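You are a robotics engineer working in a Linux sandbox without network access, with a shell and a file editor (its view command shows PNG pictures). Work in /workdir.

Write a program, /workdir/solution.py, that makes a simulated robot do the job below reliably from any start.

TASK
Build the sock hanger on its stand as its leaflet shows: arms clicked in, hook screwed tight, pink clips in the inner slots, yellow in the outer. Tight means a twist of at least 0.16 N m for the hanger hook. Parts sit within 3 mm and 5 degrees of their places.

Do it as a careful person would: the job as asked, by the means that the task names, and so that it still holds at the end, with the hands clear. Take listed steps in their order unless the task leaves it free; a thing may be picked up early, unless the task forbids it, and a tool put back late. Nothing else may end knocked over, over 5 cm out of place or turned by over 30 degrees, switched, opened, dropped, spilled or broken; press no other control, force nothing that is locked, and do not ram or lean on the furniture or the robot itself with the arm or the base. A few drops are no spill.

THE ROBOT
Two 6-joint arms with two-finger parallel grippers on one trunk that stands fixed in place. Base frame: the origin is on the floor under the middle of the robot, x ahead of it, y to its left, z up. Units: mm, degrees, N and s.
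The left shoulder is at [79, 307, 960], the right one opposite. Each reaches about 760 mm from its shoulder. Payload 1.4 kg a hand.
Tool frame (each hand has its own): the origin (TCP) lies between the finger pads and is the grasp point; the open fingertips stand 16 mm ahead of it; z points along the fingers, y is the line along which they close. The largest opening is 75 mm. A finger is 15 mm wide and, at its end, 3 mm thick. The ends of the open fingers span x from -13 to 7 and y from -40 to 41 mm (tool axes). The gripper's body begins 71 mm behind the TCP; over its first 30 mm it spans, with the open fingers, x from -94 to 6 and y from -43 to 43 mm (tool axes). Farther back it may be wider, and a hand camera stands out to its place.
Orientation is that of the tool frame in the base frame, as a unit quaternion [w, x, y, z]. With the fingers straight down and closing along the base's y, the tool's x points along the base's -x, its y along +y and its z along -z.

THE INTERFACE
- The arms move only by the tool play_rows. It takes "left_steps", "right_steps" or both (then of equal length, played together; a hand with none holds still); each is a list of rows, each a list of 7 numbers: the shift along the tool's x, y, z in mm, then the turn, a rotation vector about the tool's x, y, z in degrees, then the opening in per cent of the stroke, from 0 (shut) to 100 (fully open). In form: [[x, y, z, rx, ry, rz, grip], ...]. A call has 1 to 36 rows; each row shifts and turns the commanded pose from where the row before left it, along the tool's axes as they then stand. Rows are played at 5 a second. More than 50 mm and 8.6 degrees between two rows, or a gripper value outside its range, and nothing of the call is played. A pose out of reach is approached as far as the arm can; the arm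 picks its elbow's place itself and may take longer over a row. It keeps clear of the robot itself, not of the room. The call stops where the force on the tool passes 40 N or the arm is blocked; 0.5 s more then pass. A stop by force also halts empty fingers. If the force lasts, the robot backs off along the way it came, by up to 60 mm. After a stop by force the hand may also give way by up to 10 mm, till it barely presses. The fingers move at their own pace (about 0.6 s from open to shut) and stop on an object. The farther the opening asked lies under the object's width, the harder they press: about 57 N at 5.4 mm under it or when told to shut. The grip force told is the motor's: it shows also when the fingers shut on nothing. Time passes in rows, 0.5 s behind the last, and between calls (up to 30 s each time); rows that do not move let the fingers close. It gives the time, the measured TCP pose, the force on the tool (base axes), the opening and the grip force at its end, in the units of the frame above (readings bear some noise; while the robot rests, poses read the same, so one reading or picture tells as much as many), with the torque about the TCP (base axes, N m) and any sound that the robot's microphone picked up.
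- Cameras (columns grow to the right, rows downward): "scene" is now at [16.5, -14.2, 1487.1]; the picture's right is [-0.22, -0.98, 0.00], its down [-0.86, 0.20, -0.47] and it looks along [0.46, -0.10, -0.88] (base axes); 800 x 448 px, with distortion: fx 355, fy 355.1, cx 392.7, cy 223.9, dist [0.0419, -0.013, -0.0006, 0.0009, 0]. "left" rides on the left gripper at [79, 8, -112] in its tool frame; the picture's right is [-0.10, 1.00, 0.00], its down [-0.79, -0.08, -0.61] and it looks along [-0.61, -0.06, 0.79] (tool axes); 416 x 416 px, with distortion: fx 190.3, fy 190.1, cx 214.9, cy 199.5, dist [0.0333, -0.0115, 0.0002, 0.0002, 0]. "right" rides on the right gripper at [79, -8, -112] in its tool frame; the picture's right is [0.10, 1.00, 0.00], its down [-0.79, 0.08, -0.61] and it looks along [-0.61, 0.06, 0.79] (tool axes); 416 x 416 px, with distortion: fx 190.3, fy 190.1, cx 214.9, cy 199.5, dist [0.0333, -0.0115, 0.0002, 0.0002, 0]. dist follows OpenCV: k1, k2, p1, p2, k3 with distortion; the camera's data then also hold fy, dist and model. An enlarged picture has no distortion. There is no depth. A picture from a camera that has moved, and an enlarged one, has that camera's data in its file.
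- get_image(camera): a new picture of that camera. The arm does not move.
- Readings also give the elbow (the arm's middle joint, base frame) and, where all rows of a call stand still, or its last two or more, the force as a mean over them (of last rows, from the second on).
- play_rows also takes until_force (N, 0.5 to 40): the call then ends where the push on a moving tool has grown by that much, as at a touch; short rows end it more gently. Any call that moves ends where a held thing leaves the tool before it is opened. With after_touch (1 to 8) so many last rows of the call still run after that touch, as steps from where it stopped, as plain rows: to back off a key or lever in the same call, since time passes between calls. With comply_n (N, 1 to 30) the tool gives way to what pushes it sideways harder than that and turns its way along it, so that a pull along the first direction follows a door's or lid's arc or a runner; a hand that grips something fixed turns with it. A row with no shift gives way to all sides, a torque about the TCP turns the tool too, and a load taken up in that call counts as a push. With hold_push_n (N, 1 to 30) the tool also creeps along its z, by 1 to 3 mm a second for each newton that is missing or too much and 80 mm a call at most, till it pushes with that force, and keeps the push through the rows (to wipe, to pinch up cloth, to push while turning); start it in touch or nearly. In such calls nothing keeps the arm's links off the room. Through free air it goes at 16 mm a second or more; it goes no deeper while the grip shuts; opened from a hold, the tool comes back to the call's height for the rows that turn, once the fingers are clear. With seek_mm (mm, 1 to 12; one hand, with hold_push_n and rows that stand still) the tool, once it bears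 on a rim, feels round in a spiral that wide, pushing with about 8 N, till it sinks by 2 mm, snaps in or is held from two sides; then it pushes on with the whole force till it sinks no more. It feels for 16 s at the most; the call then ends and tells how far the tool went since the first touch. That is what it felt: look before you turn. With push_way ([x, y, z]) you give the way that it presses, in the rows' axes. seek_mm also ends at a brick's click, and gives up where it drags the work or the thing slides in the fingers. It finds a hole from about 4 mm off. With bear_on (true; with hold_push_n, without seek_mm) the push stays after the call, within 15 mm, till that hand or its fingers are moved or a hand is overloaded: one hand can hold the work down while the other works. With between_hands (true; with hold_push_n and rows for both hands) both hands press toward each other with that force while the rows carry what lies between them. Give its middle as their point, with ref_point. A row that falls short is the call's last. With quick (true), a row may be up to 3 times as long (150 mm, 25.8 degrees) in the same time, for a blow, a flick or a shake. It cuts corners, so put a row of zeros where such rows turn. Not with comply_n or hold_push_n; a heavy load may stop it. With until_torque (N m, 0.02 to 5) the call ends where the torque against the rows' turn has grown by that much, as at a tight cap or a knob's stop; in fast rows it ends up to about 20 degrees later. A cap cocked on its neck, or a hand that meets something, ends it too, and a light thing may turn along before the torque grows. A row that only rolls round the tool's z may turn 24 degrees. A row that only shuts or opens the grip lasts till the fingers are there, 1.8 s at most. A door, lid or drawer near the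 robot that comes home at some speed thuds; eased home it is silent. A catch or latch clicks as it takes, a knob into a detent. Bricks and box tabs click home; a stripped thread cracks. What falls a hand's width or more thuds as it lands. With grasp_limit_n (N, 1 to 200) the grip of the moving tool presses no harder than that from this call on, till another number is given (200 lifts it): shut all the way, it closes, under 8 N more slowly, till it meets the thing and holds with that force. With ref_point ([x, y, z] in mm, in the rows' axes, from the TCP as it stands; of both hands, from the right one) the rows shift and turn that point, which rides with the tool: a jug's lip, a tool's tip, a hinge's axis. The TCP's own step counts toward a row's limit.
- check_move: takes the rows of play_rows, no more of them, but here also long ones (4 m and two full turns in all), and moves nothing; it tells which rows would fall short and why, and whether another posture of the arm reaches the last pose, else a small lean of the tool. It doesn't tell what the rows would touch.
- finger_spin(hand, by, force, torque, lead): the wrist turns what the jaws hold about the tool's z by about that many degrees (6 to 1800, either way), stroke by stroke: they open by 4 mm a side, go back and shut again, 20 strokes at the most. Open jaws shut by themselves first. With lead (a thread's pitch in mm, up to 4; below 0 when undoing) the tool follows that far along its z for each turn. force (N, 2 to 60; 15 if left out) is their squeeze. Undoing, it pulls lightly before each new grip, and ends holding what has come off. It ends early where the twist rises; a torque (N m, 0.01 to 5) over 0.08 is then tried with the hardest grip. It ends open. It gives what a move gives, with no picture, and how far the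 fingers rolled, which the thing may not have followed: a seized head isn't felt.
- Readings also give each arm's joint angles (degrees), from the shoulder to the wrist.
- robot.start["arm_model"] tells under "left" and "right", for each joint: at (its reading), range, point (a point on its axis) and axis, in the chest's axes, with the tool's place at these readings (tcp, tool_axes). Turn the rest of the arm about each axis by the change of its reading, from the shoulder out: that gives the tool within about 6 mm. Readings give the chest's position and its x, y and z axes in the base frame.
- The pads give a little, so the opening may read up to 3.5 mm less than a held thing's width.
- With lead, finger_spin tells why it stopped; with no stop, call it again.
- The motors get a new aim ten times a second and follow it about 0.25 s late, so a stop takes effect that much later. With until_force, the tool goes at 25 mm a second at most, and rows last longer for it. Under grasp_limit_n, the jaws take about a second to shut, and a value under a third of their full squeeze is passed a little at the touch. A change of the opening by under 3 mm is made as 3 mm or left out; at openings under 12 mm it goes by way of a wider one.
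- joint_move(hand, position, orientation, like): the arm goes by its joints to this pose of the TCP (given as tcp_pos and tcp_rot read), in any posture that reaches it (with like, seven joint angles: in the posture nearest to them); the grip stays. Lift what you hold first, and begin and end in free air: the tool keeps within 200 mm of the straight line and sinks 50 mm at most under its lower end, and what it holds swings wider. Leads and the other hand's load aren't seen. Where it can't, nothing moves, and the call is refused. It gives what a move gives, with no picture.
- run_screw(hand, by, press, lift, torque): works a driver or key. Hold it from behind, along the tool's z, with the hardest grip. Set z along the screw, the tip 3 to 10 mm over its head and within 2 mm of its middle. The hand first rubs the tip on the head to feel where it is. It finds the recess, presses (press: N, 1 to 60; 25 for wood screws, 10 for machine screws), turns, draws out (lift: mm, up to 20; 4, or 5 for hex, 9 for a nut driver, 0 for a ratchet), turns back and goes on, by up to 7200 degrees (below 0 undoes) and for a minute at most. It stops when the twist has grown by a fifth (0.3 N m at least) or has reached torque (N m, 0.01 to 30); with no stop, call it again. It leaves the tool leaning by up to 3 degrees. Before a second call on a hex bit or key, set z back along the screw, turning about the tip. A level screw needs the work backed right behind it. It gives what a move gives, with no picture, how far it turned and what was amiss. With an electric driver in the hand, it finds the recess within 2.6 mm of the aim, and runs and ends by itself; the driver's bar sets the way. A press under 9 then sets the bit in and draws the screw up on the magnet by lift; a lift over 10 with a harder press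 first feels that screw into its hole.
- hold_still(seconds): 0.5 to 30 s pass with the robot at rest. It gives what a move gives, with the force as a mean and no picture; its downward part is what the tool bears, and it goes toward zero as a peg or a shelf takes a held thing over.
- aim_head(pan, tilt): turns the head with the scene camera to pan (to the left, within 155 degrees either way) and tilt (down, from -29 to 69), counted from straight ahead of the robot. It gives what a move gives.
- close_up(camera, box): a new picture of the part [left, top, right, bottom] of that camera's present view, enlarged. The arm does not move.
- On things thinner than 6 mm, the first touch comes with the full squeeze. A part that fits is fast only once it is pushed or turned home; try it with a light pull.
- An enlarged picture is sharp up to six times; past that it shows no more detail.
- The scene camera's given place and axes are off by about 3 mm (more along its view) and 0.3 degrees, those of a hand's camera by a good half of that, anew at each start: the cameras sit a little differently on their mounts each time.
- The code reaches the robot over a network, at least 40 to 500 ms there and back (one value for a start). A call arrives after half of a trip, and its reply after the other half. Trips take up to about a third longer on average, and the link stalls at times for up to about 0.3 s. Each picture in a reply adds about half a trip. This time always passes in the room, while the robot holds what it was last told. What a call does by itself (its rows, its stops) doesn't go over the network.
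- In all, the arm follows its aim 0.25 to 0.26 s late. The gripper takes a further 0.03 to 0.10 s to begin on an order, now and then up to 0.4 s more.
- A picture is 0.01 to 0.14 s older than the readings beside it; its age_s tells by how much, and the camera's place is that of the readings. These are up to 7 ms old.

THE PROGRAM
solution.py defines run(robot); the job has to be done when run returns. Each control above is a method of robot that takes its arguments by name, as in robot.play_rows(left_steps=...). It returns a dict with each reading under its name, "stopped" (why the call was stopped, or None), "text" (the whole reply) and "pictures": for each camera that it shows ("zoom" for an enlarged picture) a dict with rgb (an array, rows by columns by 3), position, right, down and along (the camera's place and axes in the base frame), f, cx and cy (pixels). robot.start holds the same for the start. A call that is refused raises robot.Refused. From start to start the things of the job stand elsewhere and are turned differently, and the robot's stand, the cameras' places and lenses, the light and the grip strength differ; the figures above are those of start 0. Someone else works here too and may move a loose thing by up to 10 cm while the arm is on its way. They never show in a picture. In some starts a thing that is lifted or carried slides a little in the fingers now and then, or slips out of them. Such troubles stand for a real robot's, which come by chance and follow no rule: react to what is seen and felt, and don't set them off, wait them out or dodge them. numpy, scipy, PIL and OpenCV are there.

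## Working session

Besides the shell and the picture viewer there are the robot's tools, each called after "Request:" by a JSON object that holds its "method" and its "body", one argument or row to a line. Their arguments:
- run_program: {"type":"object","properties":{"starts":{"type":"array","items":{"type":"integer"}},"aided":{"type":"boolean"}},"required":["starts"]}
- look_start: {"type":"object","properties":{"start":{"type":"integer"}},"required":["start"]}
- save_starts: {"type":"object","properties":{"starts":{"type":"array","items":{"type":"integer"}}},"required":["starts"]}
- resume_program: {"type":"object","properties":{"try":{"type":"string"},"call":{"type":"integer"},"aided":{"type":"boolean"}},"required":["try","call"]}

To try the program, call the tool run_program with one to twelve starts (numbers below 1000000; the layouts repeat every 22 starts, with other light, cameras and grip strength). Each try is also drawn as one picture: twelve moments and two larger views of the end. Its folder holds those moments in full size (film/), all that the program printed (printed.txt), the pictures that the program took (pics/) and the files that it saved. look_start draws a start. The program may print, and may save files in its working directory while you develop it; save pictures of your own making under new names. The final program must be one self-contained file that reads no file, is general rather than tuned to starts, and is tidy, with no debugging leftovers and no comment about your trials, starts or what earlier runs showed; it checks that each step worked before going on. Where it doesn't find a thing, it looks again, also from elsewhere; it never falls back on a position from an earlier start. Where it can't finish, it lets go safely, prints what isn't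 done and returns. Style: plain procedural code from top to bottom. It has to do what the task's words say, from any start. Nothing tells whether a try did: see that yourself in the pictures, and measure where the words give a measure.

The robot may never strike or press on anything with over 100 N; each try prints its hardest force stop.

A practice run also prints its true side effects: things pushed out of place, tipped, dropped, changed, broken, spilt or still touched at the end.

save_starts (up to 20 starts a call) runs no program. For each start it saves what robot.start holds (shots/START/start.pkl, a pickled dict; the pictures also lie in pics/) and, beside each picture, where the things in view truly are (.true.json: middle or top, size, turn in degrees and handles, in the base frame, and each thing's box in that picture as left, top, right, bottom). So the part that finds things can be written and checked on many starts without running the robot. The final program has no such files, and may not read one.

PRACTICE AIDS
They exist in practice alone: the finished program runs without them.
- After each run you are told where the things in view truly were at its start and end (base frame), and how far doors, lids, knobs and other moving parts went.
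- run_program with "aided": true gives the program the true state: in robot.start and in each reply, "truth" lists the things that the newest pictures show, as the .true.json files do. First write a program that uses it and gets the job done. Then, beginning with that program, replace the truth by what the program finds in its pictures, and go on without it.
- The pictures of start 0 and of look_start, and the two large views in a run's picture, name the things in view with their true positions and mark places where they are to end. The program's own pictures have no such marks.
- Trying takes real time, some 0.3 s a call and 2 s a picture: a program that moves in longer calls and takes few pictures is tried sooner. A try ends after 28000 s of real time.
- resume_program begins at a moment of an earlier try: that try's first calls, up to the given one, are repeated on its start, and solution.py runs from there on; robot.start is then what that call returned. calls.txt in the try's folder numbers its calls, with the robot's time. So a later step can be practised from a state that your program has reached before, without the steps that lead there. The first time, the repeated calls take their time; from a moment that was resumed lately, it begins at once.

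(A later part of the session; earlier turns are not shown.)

```bash
cd /workdir; ls; ls src exp tools; wc -l src/*.py; cat src/10_geom.py src/20_shape.py
```

```text
__pycache__
exp
pics
runs
shots
solution.py
src
start0
tools
exp:
common.py
k.pkl
m1.py
m2.py
m3.py
m4.py
m5.py
m6.py
m7.py
m8.py
m9.py
s7.pkl
survey.py

src:
10_geom.py
20_shape.py
30_fit.py
40_move.py
50_start.py

tools:
ba.py
base.py
build.sh
cal1.py
cal2.py
clipfit.py
dev.py
e1.py
e2.py
e3.py
e4.py
e5.py
fing.py
fit.py
hookfit.py
hubs.pkl
kin0.py
lay.py
mk.sh
mont.py
mounts.pkl
mv.py
shots.py
t1.py
t10.py
t2.py
t3.py
t4.py
t5.py
t6.py
t7.py
t8.py
t9.py
  169 src/10_geom.py
  142 src/20_shape.py
  118 src/30_fit.py
  151 src/40_move.py
   98 src/50_start.py
  678 total
import itertools

import cv2
import numpy as np
from scipy.optimize import least_squares
from scipy.spatial import ConvexHull
from scipy.spatial.transform import Rotation

HANDS = ("left", "right")
SIDE = {"left": 1, "right": -1}
UP = np.array([0.0, 0.0, 1.0])
EYE = np.eye(4)


# ---------------------------------------------------------------- frames

def rot(vector):
    return cv2.Rodrigues(np.radians(np.asarray(vector, float)))[0]


def rotvec(frame):
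    return np.degrees(Rotation.from_matrix(frame[:3, :3]).as_rotvec())


def pose(place=(0, 0, 0), turn=(0, 0, 0)):
    """A 4 x 4 frame from a place and a rotation vector (degrees) or matrix."""
    frame = np.eye(4)
    frame[:3, 3] = place
    frame[:3, :3] = turn if np.ndim(turn) == 2 else rot(turn)
    return frame


def spin(angle, place=(0, 0, 0)):
    return pose(place, (0, 0, angle))


def inv(frame):
    return pose(-frame[:3, :3].T @ frame[:3, 3], frame[:3, :3].T)


def apply(frame, points):
    return np.asarray(points, float) @ frame[:3, :3].T + frame[:3, 3]


def nudged(frame, step):
    return frame @ pose(step[:3], step[3:6])


def between(first, second):
    """The step (shift and turn, in the first frame's axes) from one frame to the other."""
    step = inv(first) @ second
    return np.r_[step[:3, 3], rotvec(step)]


def raised(frame, height):
    return pose((0, 0, height)) @ frame


def size(vector):
    return float(np.linalg.norm(vector))


def unit(vector):
    return np.asarray(vector, float) / size(vector)


def bearing(vector):
    return float(np.degrees(np.arctan2(vector[1], vector[0])))


def lean(frame):
    return float(np.degrees(np.arccos(np.clip(frame[2, 2], -1, 1))))


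def wrap(angle, period=360):
    return (angle + period / 2) % period - period / 2


def tool_pose(place, heading, tilt):
    """Fingers down, leaning by tilt toward the heading; the camera trails behind them."""
    return pose(place, rot((0, 0, heading)) @ rot((0, -tilt, 0)) @ np.diag([-1.0, 1, -1]))


# ---------------------------------------------------------------- the robot's arms

JOINT_LOW = np.array([-148, -88, 14, -88, 2, -118.0])
JOINT_HIGH = np.array([173, 118, 175, 88, 178, 118.0])
FLANGE = pose((-44, 0, -166.3), np.diag([-1.0, 1, -1]))


def shoulder(hand):
    return np.array([60, 300 * SIDE[hand], 960.0])


def links(hand, q):
    """The frames of the six joints and of the tool."""
    s = SIDE[hand]
    frames = [spin(-s * q[0], shoulder(hand))]
    for place, turn in (((20, 0, 0), (0, q[1], 0)), ((0, 0, 264), (0, q[2] - 90, 0)),
                        ((245, 0, 60), (0, q[3] - 90, 0)), ((0, 0, -74), (s * (q[4] - 90), 0, 0)),
                        ((0, 0, 0), (0, 0, s * q[5]))):
        frames.append(frames[-1] @ pose(place, turn))
    return frames + [frames[-1] @ FLANGE]


def joints_for(hand, tool):
    """The joint angles for a pose; out of reach, the elbow's angle falls below its limit."""
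    s = SIDE[hand]
    wrist = tool @ inv(FLANGE)
    w = wrist[:3, 3] - shoulder(hand)
    swing = bearing(w)
    m = rot((0, 0, -swing)) @ wrist[:3, :3]
    pitch = np.arctan2(m[0, 2], m[2, 2])
    out, up = np.hypot(w[0], w[1]) - 20 + 74 * np.sin(pitch), w[2] + 74 * np.cos(pitch)
    upper, fore = 264, np.hypot(245, 60)
    span = np.clip(np.hypot(out, up), 30, upper + fore - 1e-6)
    q2 = np.arctan2(out, up) - np.arccos((upper ** 2 + span ** 2 - fore ** 2) / (2 * upper * span))
    q3 = np.arccos((span ** 2 - upper ** 2 - fore ** 2) / (2 * upper * fore)) + np.arctan2(60, 245)
    return np.degrees([-s * np.radians(swing), q2, q3 - max(0, np.hypot(out, up) - span) / 50, pitch - q2 - q3 + np.pi,
                       np.pi / 2 - s * np.arcsin(np.clip(m[1, 2], -1, 1)), s * np.arctan2(m[1, 0], m[1, 1])])


def sag(hand, q):
    """How far the arm's own weight bends its joints."""
    frames = links(hand, q)
    masses = [(1.2, apply(frames[1], (0, 0, 140))), (1.0, apply(frames[2], (130, 0, 50))),
              (0.4, apply(frames[3], (0, 0, -50))), (0.8, apply(frames[5], (0, 0, -60)))]
    bends = np.zeros(6)
    for j, axis, softness in ((1, 1, 0.04), (2, 1, 0.06), (3, 1, 0.53), (4, 0, 1.5 * SIDE[hand])):
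        arm = sum(mass * (place - frames[j][:3, 3]) for mass, place in masses[j - 1:]) * 0.00981
        bends[j] = softness * (arm[0] * frames[j][1, axis] - arm[1] * frames[j][0, axis])
    return bends


def read_pose(reply, hand):
    w, x, y, z = reply[hand + "_tcp_rot"]
    return pose(reply[hand + "_tcp_pos"], Rotation.from_quat([x, y, z, w]).as_matrix())


# ---------------------------------------------------------------- cameras

def camera_pose(picture):
    u, _, v = np.linalg.svd(np.array([picture["right"], picture["down"], picture["along"]], float).T)
    return pose(picture["position"], u @ v)


def pixels(picture, points):
    """Where points, given in the camera's frame, show in the picture."""
    points = np.atleast_2d(points)
    x, y = points[:, 0] / points[:, 2], points[:, 1] / points[:, 2]
    if "dist" in picture:
        k1, k2, p1, p2, k3 = picture["dist"]
        r = np.minimum(x * x + y * y, 2.5)
        g = 1 + k1 * r + k2 * r * r + k3 * r ** 3
        x, y = x * g + 2 * p1 * x * y + p2 * (r + 2 * x * x), y * g + p1 * (r + 2 * y * y) + 2 * p2 * x * y
    return np.c_[picture["f"] * x + picture["cx"], picture.get("fy", picture["f"]) * y + picture["cy"]]


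def rays(picture, spots):
    """Directions, in the camera's frame, through spots of the picture."""
    lens = np.array([[picture["f"], 0, picture["cx"]], [0, picture.get("fy", picture["f"]), picture["cy"]], [0, 0, 1.0]])
    flat = cv2.undistortPoints(np.array(spots, float).reshape(-1, 1, 2), lens, np.array(picture.get("dist", [0] * 5), float))
    return np.c_[flat[:, 0], np.ones(len(flat))]


def on_level(picture, camera, spots, height):
    ways = rays(picture, spots) @ camera[:3, :3].T
    return camera[:3, 3] + ways * ((height - camera[2, 3]) / ways[:, 2:])


# ---------------------------------------------------------------- shapes
# A shape is (edges, solids). A row of edges holds a point, the edge's direction, the normals
# of its two faces and whether these belong to one curved face. A solid is a set of half spaces.

def solid(points):
    return np.unique(ConvexHull(np.asarray(points, float)).equations.round(5), axis=0)


def column(outline, bottom, top):
    return [(x, y, z) for x, y in outline for z in (bottom, top)]


def circle(radius, count=48):
    angle = np.arange(count) * 2 * np.pi / count
    return np.c_[radius * np.cos(angle), radius * np.sin(angle)]


def oblong(x0, x1, y0, y1):
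    return [(x0, y0), (x1, y0), (x1, y1), (x0, y1)]


def edge(start, end, first, second, curved=False):
    start, end = np.array(start, float), np.array(end, float)
    count = max(1, round(size(end - start) / 1.2))
    return [[*(start + (end - start) * (i + 0.5) / count), *unit(end - start), *first, *second, curved]
            for i in range(count)]


def prism(outline, bottom, top, lid=True, foot=True, sides=True):
    corners = np.array(outline, float)
    runs = np.roll(corners, -1, 0) - corners
    normals = [unit((run[1], -run[0], 0)) for run in runs]
    rows = []
    for i, (a, b) in enumerate(zip(corners, corners + runs)):
        if lid:
            rows += edge((*a, top), (*b, top), UP, normals[i])
        if foot:
            rows += edge((*a, bottom), (*b, bottom), -UP, normals[i])
        if sides:
            rows += edge((*a, bottom), (*a, top), normals[i - 1], normals[i], normals[i - 1] @ normals[i] > 0.85)
    return np.array(rows)


def slab(outline, bottom, top, **which):
    return prism(outline, bottom, top, **which), [solid(column(outline, bottom, top))]


def drum(radius, bottom, top, count=48, **which):
    return prism(circle(radius, count), bottom, top, **which), [solid(column(circle(radius, 16), bottom, top))]


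def placed(shape, frame):
    edges = shape[0].copy()
    edges[:, :3] = apply(frame, edges[:, :3])
    for k in (3, 6, 9):
        edges[:, k:k + 3] = edges[:, k:k + 3] @ frame[:3, :3].T
    back = inv(frame)
    return edges, [s @ back for s in shape[1]]


def joined(*shapes):
    return np.vstack([s[0] for s in shapes]), [part for s in shapes for part in s[1]]


def hub_shape():
    """Origin: the middle of the hub's top face; the pockets lie at multiples of 60 degrees."""
    mouth = prism(oblong(14.8, 33.3, -6.35, 6.35), -1, 0, foot=False, sides=False)
    mouth[:, 9:12] = UP
    return joined(drum(38, -17.7, 0, 96), drum(12, 0, 9.7, foot=False), drum(3, 9.7, 20.5, 24, foot=False, lid=False),
                  *[placed((mouth, []), spin(60 * k)) for k in range(6)])


def stand_shape():
    return joined(drum(42, -89.3, -81.4, 96), drum(32.5, -26.6, -17.7, 64, lid=False),
                  drum(12, -81.4, -26.6, lid=False, foot=False))


def arm_shape():
    """Origin: on the hub's axis, level with the bar's underside; x runs outward."""
    def slot(x):
        return [(x - 11, -6), (x - 11, -12), (x - 5.5, -12), (x - 2.55, -7), (x - 2.55, 2.55), (x + 2.55, 2.55),
                (x + 2.55, -7), (x + 5.5, -12), (x + 11, -12)]
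    outline = ([(15, -6)] + slot(76) + [(87, -6)] + slot(125)
               + [(136, 9), (114, 9), (114, 6), (87, 6), (87, 9), (65, 9), (65, 6), (15, 6)])
    peg, point = oblong(15, 33, -6, 6), oblong(16.5, 31.5, -4.5, 4.5)
    edges = np.vstack([prism(outline, 0, 9), prism(peg, -8.7, 0, lid=False, foot=False),
                       prism(point, -10.3, 0, lid=False, sides=False)])
    solids = [solid(column(oblong(15, 73.4, -6, 6), 0, 9)), solid(column(oblong(78.6, 122.4, -6, 6), 0, 9)),
              solid(column(peg, -8.7, 0) + column(point, -10.3, 0))]
    for x in (76, 125):
        solids.append(solid(column(oblong(x - 11, x + 11, 2.55, 9), 0, 9)))
        solids += [solid(column([(x + s * 11, -12), (x + s * 5.5, -12), (x + s * 2.55, -7), (x + s * 2.55, 9),
                                 (x + s * 11, 9)], 0, 9)) for s in (1, -1)]
    return edges, solids


def bevel(radius, bottom, top):
    """The upper rim of a chamfer."""
    rim = prism(circle(radius, 32), bottom, top, foot=False, sides=False)
    rim[:, 9:12] = (rim[:, 9:12] + UP) / np.sqrt(2)
    return rim, [solid(column(circle(radius, 16), bottom, top))]


def hook_shape():
    """Origin: the middle of the collar's underside; the open side of the loop faces x."""
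    parts = [drum(18.95, 0, 12.5), bevel(15.45, 12.5, 15.9)]
    for a, b in zip(WIRE, WIRE[1:]):
        way = unit(b - a)
        parts.append(placed(drum(4, 0, size(b - a), 16, lid=False, foot=False),
                            pose(a, np.c_[np.cross((0, 1, 0), way), (0, 1, 0), way])))
    return joined(*parts)


def clip_shape():
    """Origin: the middle of the head's underside; x runs along the crossbar."""
    outline = [(1.7, -47.4), (0.3, -53), (0.3, -74), (3.85, -74), (6.2, -62.5), (5.75, -49.4), (8.85, -23.4), (6.1, -23.4)]
    edges = prism(outline, -4.85, 4.85)
    solids = [solid(column(part, -4.85, 4.85)) for part in ([outline[0]] + outline[5:], outline[:6])]
    leg = placed((edges[(edges[:, 0] > 1.69) | (edges[:, 1] < -73.9)], solids), pose(turn=(90, 0, 0)))
    return joined(drum(6.5, 0, 10.7, 32), bevel(5, 10.7, 12.25), drum(1.8, -19.6, 0, 16, lid=False, foot=False),
                  slab(oblong(-8.6, 8.6, -2.5, 2.5), -23.9, -19.6), leg, placed(leg, spin(180)))


def finger_solids(opening):
    """The two fingers and the gripper's body, in the tool's frame."""
    outline = [(5.5, 16, 2.8), (-6, 16, 2.8), (6, -11, 8), (-30, -11, 8), (8, -62, 26), (-90, -62, 26), (-75, -45, 18)]
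    fingers = [solid([(x, s * (opening / 2 + y), z) for x, z, thick in outline for y in (0, thick)]) for s in (1, -1)]
    return fingers + [solid(column(oblong(-94, 8, -45, 45), -100, -62))]


def fingertip_shape(opening):
    """The fingertips' outline as the hand's own camera sees it."""
    line = np.array([(-17.2, 0.06, 3.2), (-5.9, 0.12, 16), (5.1, 0.12, 15.65), (5.1, 2.8, 15.45), (5.1, 7.5, -10.8)])
    lines = [(line + (0, opening / 2, 0)) * (1, s, 1) for s in (1, -1)]
    return np.array([row for line in lines for a, b in zip(line, line[1:]) for row in edge(a, b, UP, -UP)]), []


WIRE = np.array([(0, 0, 16), (0, 0, 26), (-1.9, 0, 31)]
                + [(18 * np.cos(a), 0, 54 + 18 * np.sin(a)) for a in np.radians(np.linspace(223, -3, 11))])
HUB, STAND, ARM, HOOK, CLIP = hub_shape(), stand_shape(), arm_shape(), hook_shape(), clip_shape()
```

```bash
cd /workdir; cat src/30_fit.py src/40_move.py src/50_start.py
```

```text
# ---------------------------------------------------------------- fitting shapes to pictures
# "view" is a shape's frame in the camera's frame; "cover" lists solids, in the camera's frame, that may hide it.

def hidden(points, eye, solids, margin):
    hit = np.zeros(len(points), bool)
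    ways = eye - points
    for planes in solids:
        depth, rate = points @ planes[:, :3].T + planes[:, 3] - margin, ways @ planes[:, :3].T
        cross = -depth / np.where(rate == 0, 1e-9, rate)
        hit |= np.where(rate < 0, cross, 0).max(1).clip(0) < np.where(rate >= 0, cross, 1).min(1).clip(None, 1)
    return hit


def in_sight(picture, shape, view, cover=(), border=4):
    """The edge points that should show: their rows, spots and normals in the picture."""
    edges = shape[0]
    eye = inv(view)[:3, 3]
    ways = eye - edges[:, :3]
    ways /= np.linalg.norm(ways, axis=1)[:, None]
    a, b = (ways * edges[:, 6:9]).sum(1), (ways * edges[:, 9:12]).sum(1)
    points = apply(view, edges[:, :3])
    rows = np.flatnonzero(((a * b < 0) | ((edges[:, 12] == 0) & (np.minimum(a, b) > 0.15))) & (points[:, 2] > 20))
    spots = pixels(picture, points[rows])
    rows = rows[((spots > border) & (spots < np.array(picture["rgb"].shape[1::-1]) - border)).all(1)]
    rows = rows[~hidden(edges[rows, :3], eye, shape[1], -0.15)]
    rows = rows[~hidden(points[rows], np.zeros(3), cover, 1.0)]
    spots = pixels(picture, points[rows])
    along = pixels(picture, apply(view, edges[rows, :3] + 0.3 * edges[rows, 3:6])) - spots
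    along /= np.linalg.norm(along, axis=1)[:, None] + 1e-9
    return rows, spots, np.c_[-along[:, 1], along[:, 0]]


def toned(picture):
    """The picture smoothed, with its dark parts lifted."""
    if "toned" not in picture:
        picture["toned"] = 14 * np.sqrt(cv2.GaussianBlur(picture["rgb"].astype(np.float32), (0, 0), 0.8) + 20)
    return picture["toned"]


def nearest_edges(picture, spots, normals, span):
    """How far along its normal each spot is from an edge of the picture, and that edge's weight."""
    steps = np.arange(-span - 1, span + 1.01, 0.5)
    profile = 0
    for side in (-1.5, 0, 1.5):
        grid = ((spots + side * normals[:, ::-1] * (1, -1))[:, None] + steps[None, :, None] * normals[:, None]).astype(np.float32)
        profile = profile + cv2.remap(toned(picture), grid[..., 0], grid[..., 1], cv2.INTER_LINEAR, borderMode=cv2.BORDER_REPLICATE) / 3
    slope, steps = np.linalg.norm(profile[:, 2:] - profile[:, :-2], axis=2), steps[1:-1]
    peaks = (slope[:, 1:-1] >= slope[:, :-2]) & (slope[:, 1:-1] > slope[:, 2:])
    merit = peaks * np.minimum(slope[:, 1:-1], 18) * np.exp(-(steps[1:-1] / span) ** 2)
    i, j = np.arange(len(spots)), merit.argmax(1) + 1
    a, b, c = slope[i, j - 1], slope[i, j], slope[i, j + 1]
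    offsets = steps[j] + np.clip(0.25 * (a - c) / np.minimum(a - 2 * b + c, -1e-6), -0.5, 0.5)
    return offsets, np.clip((b - 2) / 8, 0, 1) * (merit.max(1) > 0)


def refine(picture, shape, view, cover=(), give=(10, 10, 10, 6, 6, 6), spans=(8, 6, 4, 3, 2, 2), start=None):
    """Pulls a shape onto the picture's edges; give is how far (mm, degrees) it may be from view.

    Returns the new view, the share of its edges found, their count and the fit's information matrix."""
    step = np.zeros(6) if start is None else between(view, start)
    stiffness = np.diag(1 / np.array(give, float) ** 2)
    for span in spans:
        now = nudged(view, step)
        rows, spots, normals = in_sight(picture, shape, now, cover)
        if len(rows) < 12:
            return dict(view=view, share=0.0, count=0, info=np.zeros((6, 6)))
        offsets, weights = nearest_edges(picture, spots, normals, span)
        points = shape[0][rows, :3]
        slopes = np.array([((pixels(picture, apply(nudged(view, step + d), points)) - spots) * normals).sum(1) / 0.01
                           for d in np.eye(6) * 0.01]).T
        change, scale = np.zeros(6), max(0.5, span / 4)
        for k in range(8):
            trust = 0.3 * weights / (1 + ((slopes @ change - offsets) / (scale * (3 if k < 2 else 1))) ** 2)
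            info = slopes.T @ (slopes * trust[:, None])
            change = np.linalg.solve(info + stiffness, slopes.T @ (trust * offsets) - stiffness @ step)
        step = step + change
    share = float(np.mean((abs(slopes @ change - offsets) < 1.2) & (weights > 0.15)))
    return dict(view=nudged(view, step), share=share, count=len(rows), info=info)


def edge_maps(picture, shrink):
    """For eight directions, how plainly the shrunk picture has an edge across each."""
    key = ("maps", shrink)
    if key not in picture:
        small = cv2.resize(toned(picture), None, fx=1 / shrink, fy=1 / shrink, interpolation=cv2.INTER_AREA)
        dx, dy = cv2.Sobel(small, cv2.CV_32F, 1, 0) / 4, cv2.Sobel(small, cv2.CV_32F, 0, 1) / 4
        slope = np.array([np.linalg.norm(dx * np.cos(a) + dy * np.sin(a), axis=2) for a in np.arange(8) * np.pi / 8], np.float32)
        plain = np.clip((slope - 2 * np.roll(slope, 4, 0) - 2) / 25, 0, 1)
        picture[key] = np.array([cv2.GaussianBlur(m, (0, 0), 1.0) for m in plain - 0.5 * plain.mean(0)])
    return picture[key]


def slide(picture, shape, view, cover, reach, shrink):
    """The best of all sideways shifts of a view, up to reach pixels: its merit and the shifted view."""
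    rows, spots, normals = in_sight(picture, shape, view, cover, -reach / 2)
    if len(rows) < 12:
        return -1.0, view
    pick = np.linspace(0, len(rows) - 1, min(len(rows), 240)).astype(int)
    n = int(reach / shrink) + 1
    maps = np.pad(edge_maps(picture, shrink), ((0, 0), (2 * n + 2,) * 2, (2 * n + 2,) * 2))
    cells = np.round((spots[pick] + 0.5) / shrink - 0.5).astype(int) + n + 2
    ways = np.round(np.arctan2(normals[pick, 1], normals[pick, 0]) * 8 / np.pi).astype(int) % 8
    merit = sum(maps[k, y:y + 2 * n + 1, x:x + 2 * n + 1] for k, (x, y) in zip(ways, cells)) / len(pick)
    shift = (np.array(np.unravel_index(merit.argmax(), merit.shape)[::-1]) - n) * shrink
    middle = apply(view, shape[0][rows, :3]).mean(0)
    way = rays(picture, pixels(picture, middle) + shift)[0]
    return float(merit.max()), pose(unit(way) * size(middle) - middle) @ view


def search(picture, shape, views, reach, cover=(), give=(10, 10, 10, 6, 6, 6), keep=2, grain=1.2):
    """The best fit among several guessed views, each of which may be off sideways by reach (mm)."""
    scale = picture["f"] / apply(views[0], shape[0][:, :3].mean(0))[2]
    shrink = int(np.clip(round(grain * scale), 1, 8))
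    tries = sorted((slide(picture, shape, v, cover, reach * scale, shrink) for v in views), key=lambda t: -t[0])
    spans = [s for s in (12, 8, 6, 4) if s <= 2 * shrink + 2] + [3, 3, 2, 2]
    return max((refine(picture, shape, v, cover, give, spans) for _, v in tries[:keep]), key=lambda fit: fit["share"])


# ---------------------------------------------------------------- where the hands truly are
# Each arm's errors: six joint offsets, the shoulder's shift (3) and lean (2), the camera's turn (3).

USUAL_ERRORS = np.array([0, 0, 0, 0, 0, 0, 2.1, 0, -2.2, 0, -1.0, 0, 0, 0])
ERROR_SPREAD = np.array([1, 0.6, 0.7, 2.5, 1.5, 2.5, 8, 5, 3, 0.15, 0.3, 0.15, 0.15, 0.15])

now = {}


class Trouble(Exception):
    """A step that did not work out."""


def footing(hand, errors):
    return pose(shoulder(hand) + errors[6:9], (*errors[9:11], 0)) @ pose(-shoulder(hand))


def true_pose(hand, reading, errors=None):
    errors = now["errors"][hand] if errors is None else errors
    q = joints_for(hand, reading)
    return footing(hand, errors) @ links(hand, q + errors[:6] + sag(hand, q))[-1] @ inv(links(hand, q)[-1]) @ reading


def reading_for(hand, tool):
    """What the motors will read when the tool is truly at this pose."""
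    errors = now["errors"][hand]
    tool = inv(footing(hand, errors)) @ tool
    q = joints_for(hand, tool)
    return links(hand, q - errors[:6] - sag(hand, q))[-1] @ inv(links(hand, q)[-1]) @ tool


def reserve(hand, tool):
    """Degrees left to the nearest joint limit; below zero the pose is out of reach."""
    errors = now["errors"][hand]
    q = joints_for(hand, inv(footing(hand, errors)) @ tool) - errors[:6]
    return float(min(np.min(q - JOINT_LOW), np.min(JOINT_HIGH - q)))


def where(hand):
    return true_pose(hand, read_pose(now["reply"], hand))


def mount(hand, errors=None):
    """The hand's camera in its tool's frame."""
    return now["mount"][hand] @ pose(turn=(now["errors"][hand] if errors is None else errors)[11:14])


def learn_from(hand, fit):
    """Adds a sight of the hub to what is known of an arm's errors."""
    noise = np.linalg.inv(fit["info"] + 1e-6 * np.eye(6)) + np.diag([0.6, 0.6, 0.4, 0.07, 0.07, 0.12]) ** 2
    sights = now["sights"][hand]
    sights.append((read_pose(now["reply"], hand), fit["view"], now["hub"], np.linalg.cholesky(np.linalg.inv(noise)).T))

    def misses(errors):
        return np.concatenate([weigh @ between(view, inv(true_pose(hand, reading, errors) @ mount(hand, errors)) @ hub)
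                               for reading, view, hub, weigh in sights])

    errors = now["errors"][hand]
    slopes = np.array([(misses(errors + d) - misses(errors)) / 0.01 for d in np.eye(14) * 0.01]).T
    for _ in range(4):
        miss = misses(errors)
        trust = np.repeat(1 / (1 + (miss.reshape(-1, 6) ** 2).sum(1) / 25), 6) if len(sights) > 3 else np.ones(len(miss))
        errors = errors - np.linalg.solve(slopes.T @ (slopes * trust[:, None]) + np.diag(ERROR_SPREAD ** -2.0),
                                          slopes.T @ (trust * miss) + (errors - USUAL_ERRORS) / ERROR_SPREAD ** 2)
    now["errors"][hand] = errors


# ---------------------------------------------------------------- moving

def opening(hand):
    return now["reply"][hand + "_opening"]


def force(hand):
    return np.array(now["reply"][hand + "_wrist_force"], float)


def play(hand, steps, **options):
    """Plays steps (tool axes) and tells whether all of them were played."""
    rows = [[*map(float, step), float(np.clip(now["width"][hand] / 0.75, 0, 100))] for step in steps]
    for i in range(0, len(rows), 36):
        now["reply"] = now["robot"].play_rows(**{hand + "_steps": rows[i:i + 36]}, **options)
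        if now["reply"]["stopped"]:
            return False
    return True


def steps_along(start, poses, pace, turn):
    steps = []
    for end in poses:
        whole = between(start, end)
        count = max(1, int(np.ceil(max(size(whole[:3]) / pace, size(whole[3:]) / turn))))
        frames = [nudged(start, whole * i / count) for i in range(count + 1)]
        steps += [between(a, b) for a, b in zip(frames, frames[1:])]
        start = end
    return steps


def move(hand, *poses, pace=40, turn=8, rest=1, **options):
    """Takes the tool through true poses, reckoned from where it stands."""
    steps = steps_along(read_pose(now["reply"], hand), [reading_for(hand, p) for p in poses], pace, turn)
    return play(hand, steps + [np.zeros(6)] * rest, **options)


def settle(hand, target, within=0.6, tries=5):
    """In free air: works off what the soft joints leave between the tool and its target."""
    for _ in range(tries):
        miss = between(where(hand), target)
        if size(miss[:3]) < within and size(miss[3:]) < within:
            break
        move(hand, target, pace=20)


def set_width(hand, width, rest=4, **options):
    now["width"][hand] = width
    play(hand, [np.zeros(6)] * rest, **options)


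# ---------------------------------------------------------------- looking

def close_up(camera, points, margin=6):
    """An enlarged picture that holds points given in the camera's frame."""
    lens = now["lens"][camera]
    frame = np.array(lens["rgb"].shape[1::-1], float)
    spots = pixels(lens, points[points[:, 2] > 20]).clip(0, frame)
    box = frame * np.clip(np.max((np.ptp(spots, axis=0) + 2 * margin) / frame), 1 / 6, 1)
    corner = np.clip((spots.min(0) + spots.max(0) - box) / 2, 0, frame - box)
    return now["robot"].close_up(camera=camera, box=[int(round(v)) for v in (*corner, *(corner + box))])["pictures"]["zoom"]


def eye_of(camera):
    return now["scene"] if camera == "scene" else where(camera) @ mount(camera)


def own_fingers(hand):
    return [part @ mount(hand) for part in finger_solids(opening(hand))]


def sight(camera, shape, guesses, reach, give, cover=(), focus=None):
    """Fits a shape near its guessed frames, off by up to reach (mm); cover lists solids in the base frame."""
    eye = eye_of(camera)
    views = [inv(eye) @ guess for guess in guesses]
    points = np.vstack([apply(view, shape[0][::5, :3] if focus is None else focus) for view in views])
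    if np.median(points[:, 2]) < 40:
        return dict(frame=guesses[0], view=views[0], share=0.0, count=0, info=np.zeros((6, 6)))
    picture = close_up(camera, points, 3 + reach * now["lens"][camera]["f"] / np.median(points[:, 2]))
    cover = [part @ eye for part in cover] + (own_fingers(camera) if camera in HANDS else [])
    fit = search(picture, shape, views, reach, cover, give)
    return dict(fit, frame=eye @ fit["view"], picture=picture, cover=cover)


# ---------------------------------------------------------------- getting ready

TABLE, HUB_TOP = 720.0, 809.5


def rest_pose(hand):
    return tool_pose((250, 480 * SIDE[hand], 1010), 10 * SIDE[hand], 10)


def overhead(picture, height, cell):
    """The scene picture redrawn as a plan of the level at this height; rows run along x."""
    x, y = np.meshgrid(np.arange(150, 850, cell), np.arange(-520, 520, cell), indexing="ij")
    spots = pixels(picture, apply(inv(now["scene"]), np.c_[x.ravel(), y.ravel(), np.full(x.size, height)]))
    spots = spots.reshape(*x.shape, 2).astype(np.float32)
    return cv2.remap(picture["rgb"], spots[..., 0], spots[..., 1], cv2.INTER_LINEAR), np.dstack([x, y])


def find_hub(picture):
    plan, places = overhead(picture, HUB_TOP, 2.0)
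    x, y = np.meshgrid(np.arange(-22, 23) * 2.0, np.arange(-22, 23) * 2.0, indexing="ij")
    scores = []
    for yaw in range(0, 60, 10):
        angle, radius = np.radians(wrap(np.degrees(np.arctan2(y, x)) - yaw, 60)), np.hypot(x, y)
        face = (radius < 38) & ~((abs(radius * np.cos(angle) - 24) < 9.3) & (abs(radius * np.sin(angle)) < 6.4))
        scores.append(cv2.matchTemplate(plan.min(2).astype(np.float32), cv2.GaussianBlur(face.astype(np.float32), (0, 0), 1),
                                        cv2.TM_CCOEFF_NORMED))
    scores, shape = np.array(scores), joined(HUB, STAND)
    for _ in range(4):
        k, i, j = np.unravel_index(scores.argmax(), scores.shape)
        scores[:, max(0, i - 15):i + 15, max(0, j - 15):j + 15] = -1
        view = inv(now["scene"]) @ spin(10 * k, (*places[i + 22, j + 22], HUB_TOP))
        fit = search(close_up("scene", apply(view, shape[0][:, :3])), shape, [view, view @ spin(5), view @ spin(-5)], 10,
                     give=(10, 10, 0.01, 0.01, 0.01, 6))
        hub = now["scene"] @ fit["view"]
        if fit["share"] > 0.55:
            way = hub[:3, 3] - now["scene"][:3, 3]
            return spin(bearing(hub[:3, 0]), hub[:3, 3] + way * (HUB_TOP - hub[2, 3]) / way[2])
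    raise Trouble("the hub was not found")


def find_mount(hand):
    """Finds where the hand's camera sits from its picture of the open fingertips against the wall."""
    given = now["mount"][hand]
    for heading, tilt in ((0, 55), (-25, 62), (-10, 30)):
        move(hand, tool_pose((330, 480 * SIDE[hand], 1030), heading * SIDE[hand], tilt), rest=2)
        shape = fingertip_shape(opening(hand))
        picture = close_up(hand, apply(inv(given), shape[0][:, :3]), 12)
        fit = search(picture, shape, [pose((0, 0, d)) @ inv(given) for d in (-6, -3, 0, 3, 6)], 6,
                     give=(4, 4, 4, 0.05, 0.05, 0.05), grain=0.6)
        if fit["share"] > 0.8:
            now["mount"][hand] = pose(inv(fit["view"])[:3, 3], given[:3, :3])
            return


def sight_hub(hand, reach, shape, cover=()):
    """Fits the hub in the hand's camera, where it may be off by reach (mm)."""
    view = inv(eye_of(hand)) @ now["hub"]
    picture = close_up(hand, apply(view, shape[0][:, :3]), 4 + reach * now["lens"][hand]["f"] / view[2, 3])
    give = np.array([1, 1, 1, 0.4, 0.4, 0.4]) * min(reach, 10)
    return search(picture, shape, [view], reach, own_fingers(hand) + list(cover), give)


def learn_arm(hand):
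    """Views the hub from several postures to learn how the arm truly stands."""
    hub, shape = now["hub"][:3, 3], joined(HUB, STAND)
    outward = bearing(hub - shoulder(hand))
    for around, back, height, swing, tilt in ((0, 130, 130, 0, 20), (0, 70, 90, 25, 30), (25, 150, 90, 45, 0), (50, 100, 110, -10, 10),
                                              (-20, 90, 90, -20, 45), (-25, 160, 80, -45, -5), (-50, 110, 110, 5, 20)):
        way = outward + around
        target = tool_pose(hub + rot((0, 0, way)) @ (-back, 0, height), way + swing, tilt)
        while reserve(hand, target) < 8:
            target = pose(rot((0, 0, outward)) @ (-10, 0, 0)) @ target
        move(hand, target, rest=2)
        for reach in ((45, 4) if len(now["sights"][hand]) < 1 else (15,) if len(now["sights"][hand]) < 3 else (8,)):
            fit = sight_hub(hand, reach, shape)
            if fit["share"] > 0.65:
                learn_from(hand, fit)
    if len(now["sights"][hand]) < 4:
        raise Trouble("the %s hand's camera does not make out the hub" % hand)
    move(hand, rest_pose(hand))


def get_ready(robot):
    start = robot.start
    now.update(robot=robot, reply=start, lens=start["pictures"], width={h: 75 for h in HANDS}, sights={h: [] for h in HANDS},
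               errors={h: USUAL_ERRORS for h in HANDS},
               mount={h: inv(read_pose(start, h)) @ camera_pose(start["pictures"][h]) for h in HANDS})
    for hand in HANDS:
        find_mount(hand)
        move(hand, rest_pose(hand))
    now["reply"] = robot.aim_head(pan=0, tilt=55)
    picture = robot.get_image(camera="scene")["pictures"]["scene"]
    now["scene"] = camera_pose(picture)
    now["hub"] = find_hub(picture)
    for hand in HANDS:
        learn_arm(hand)
```

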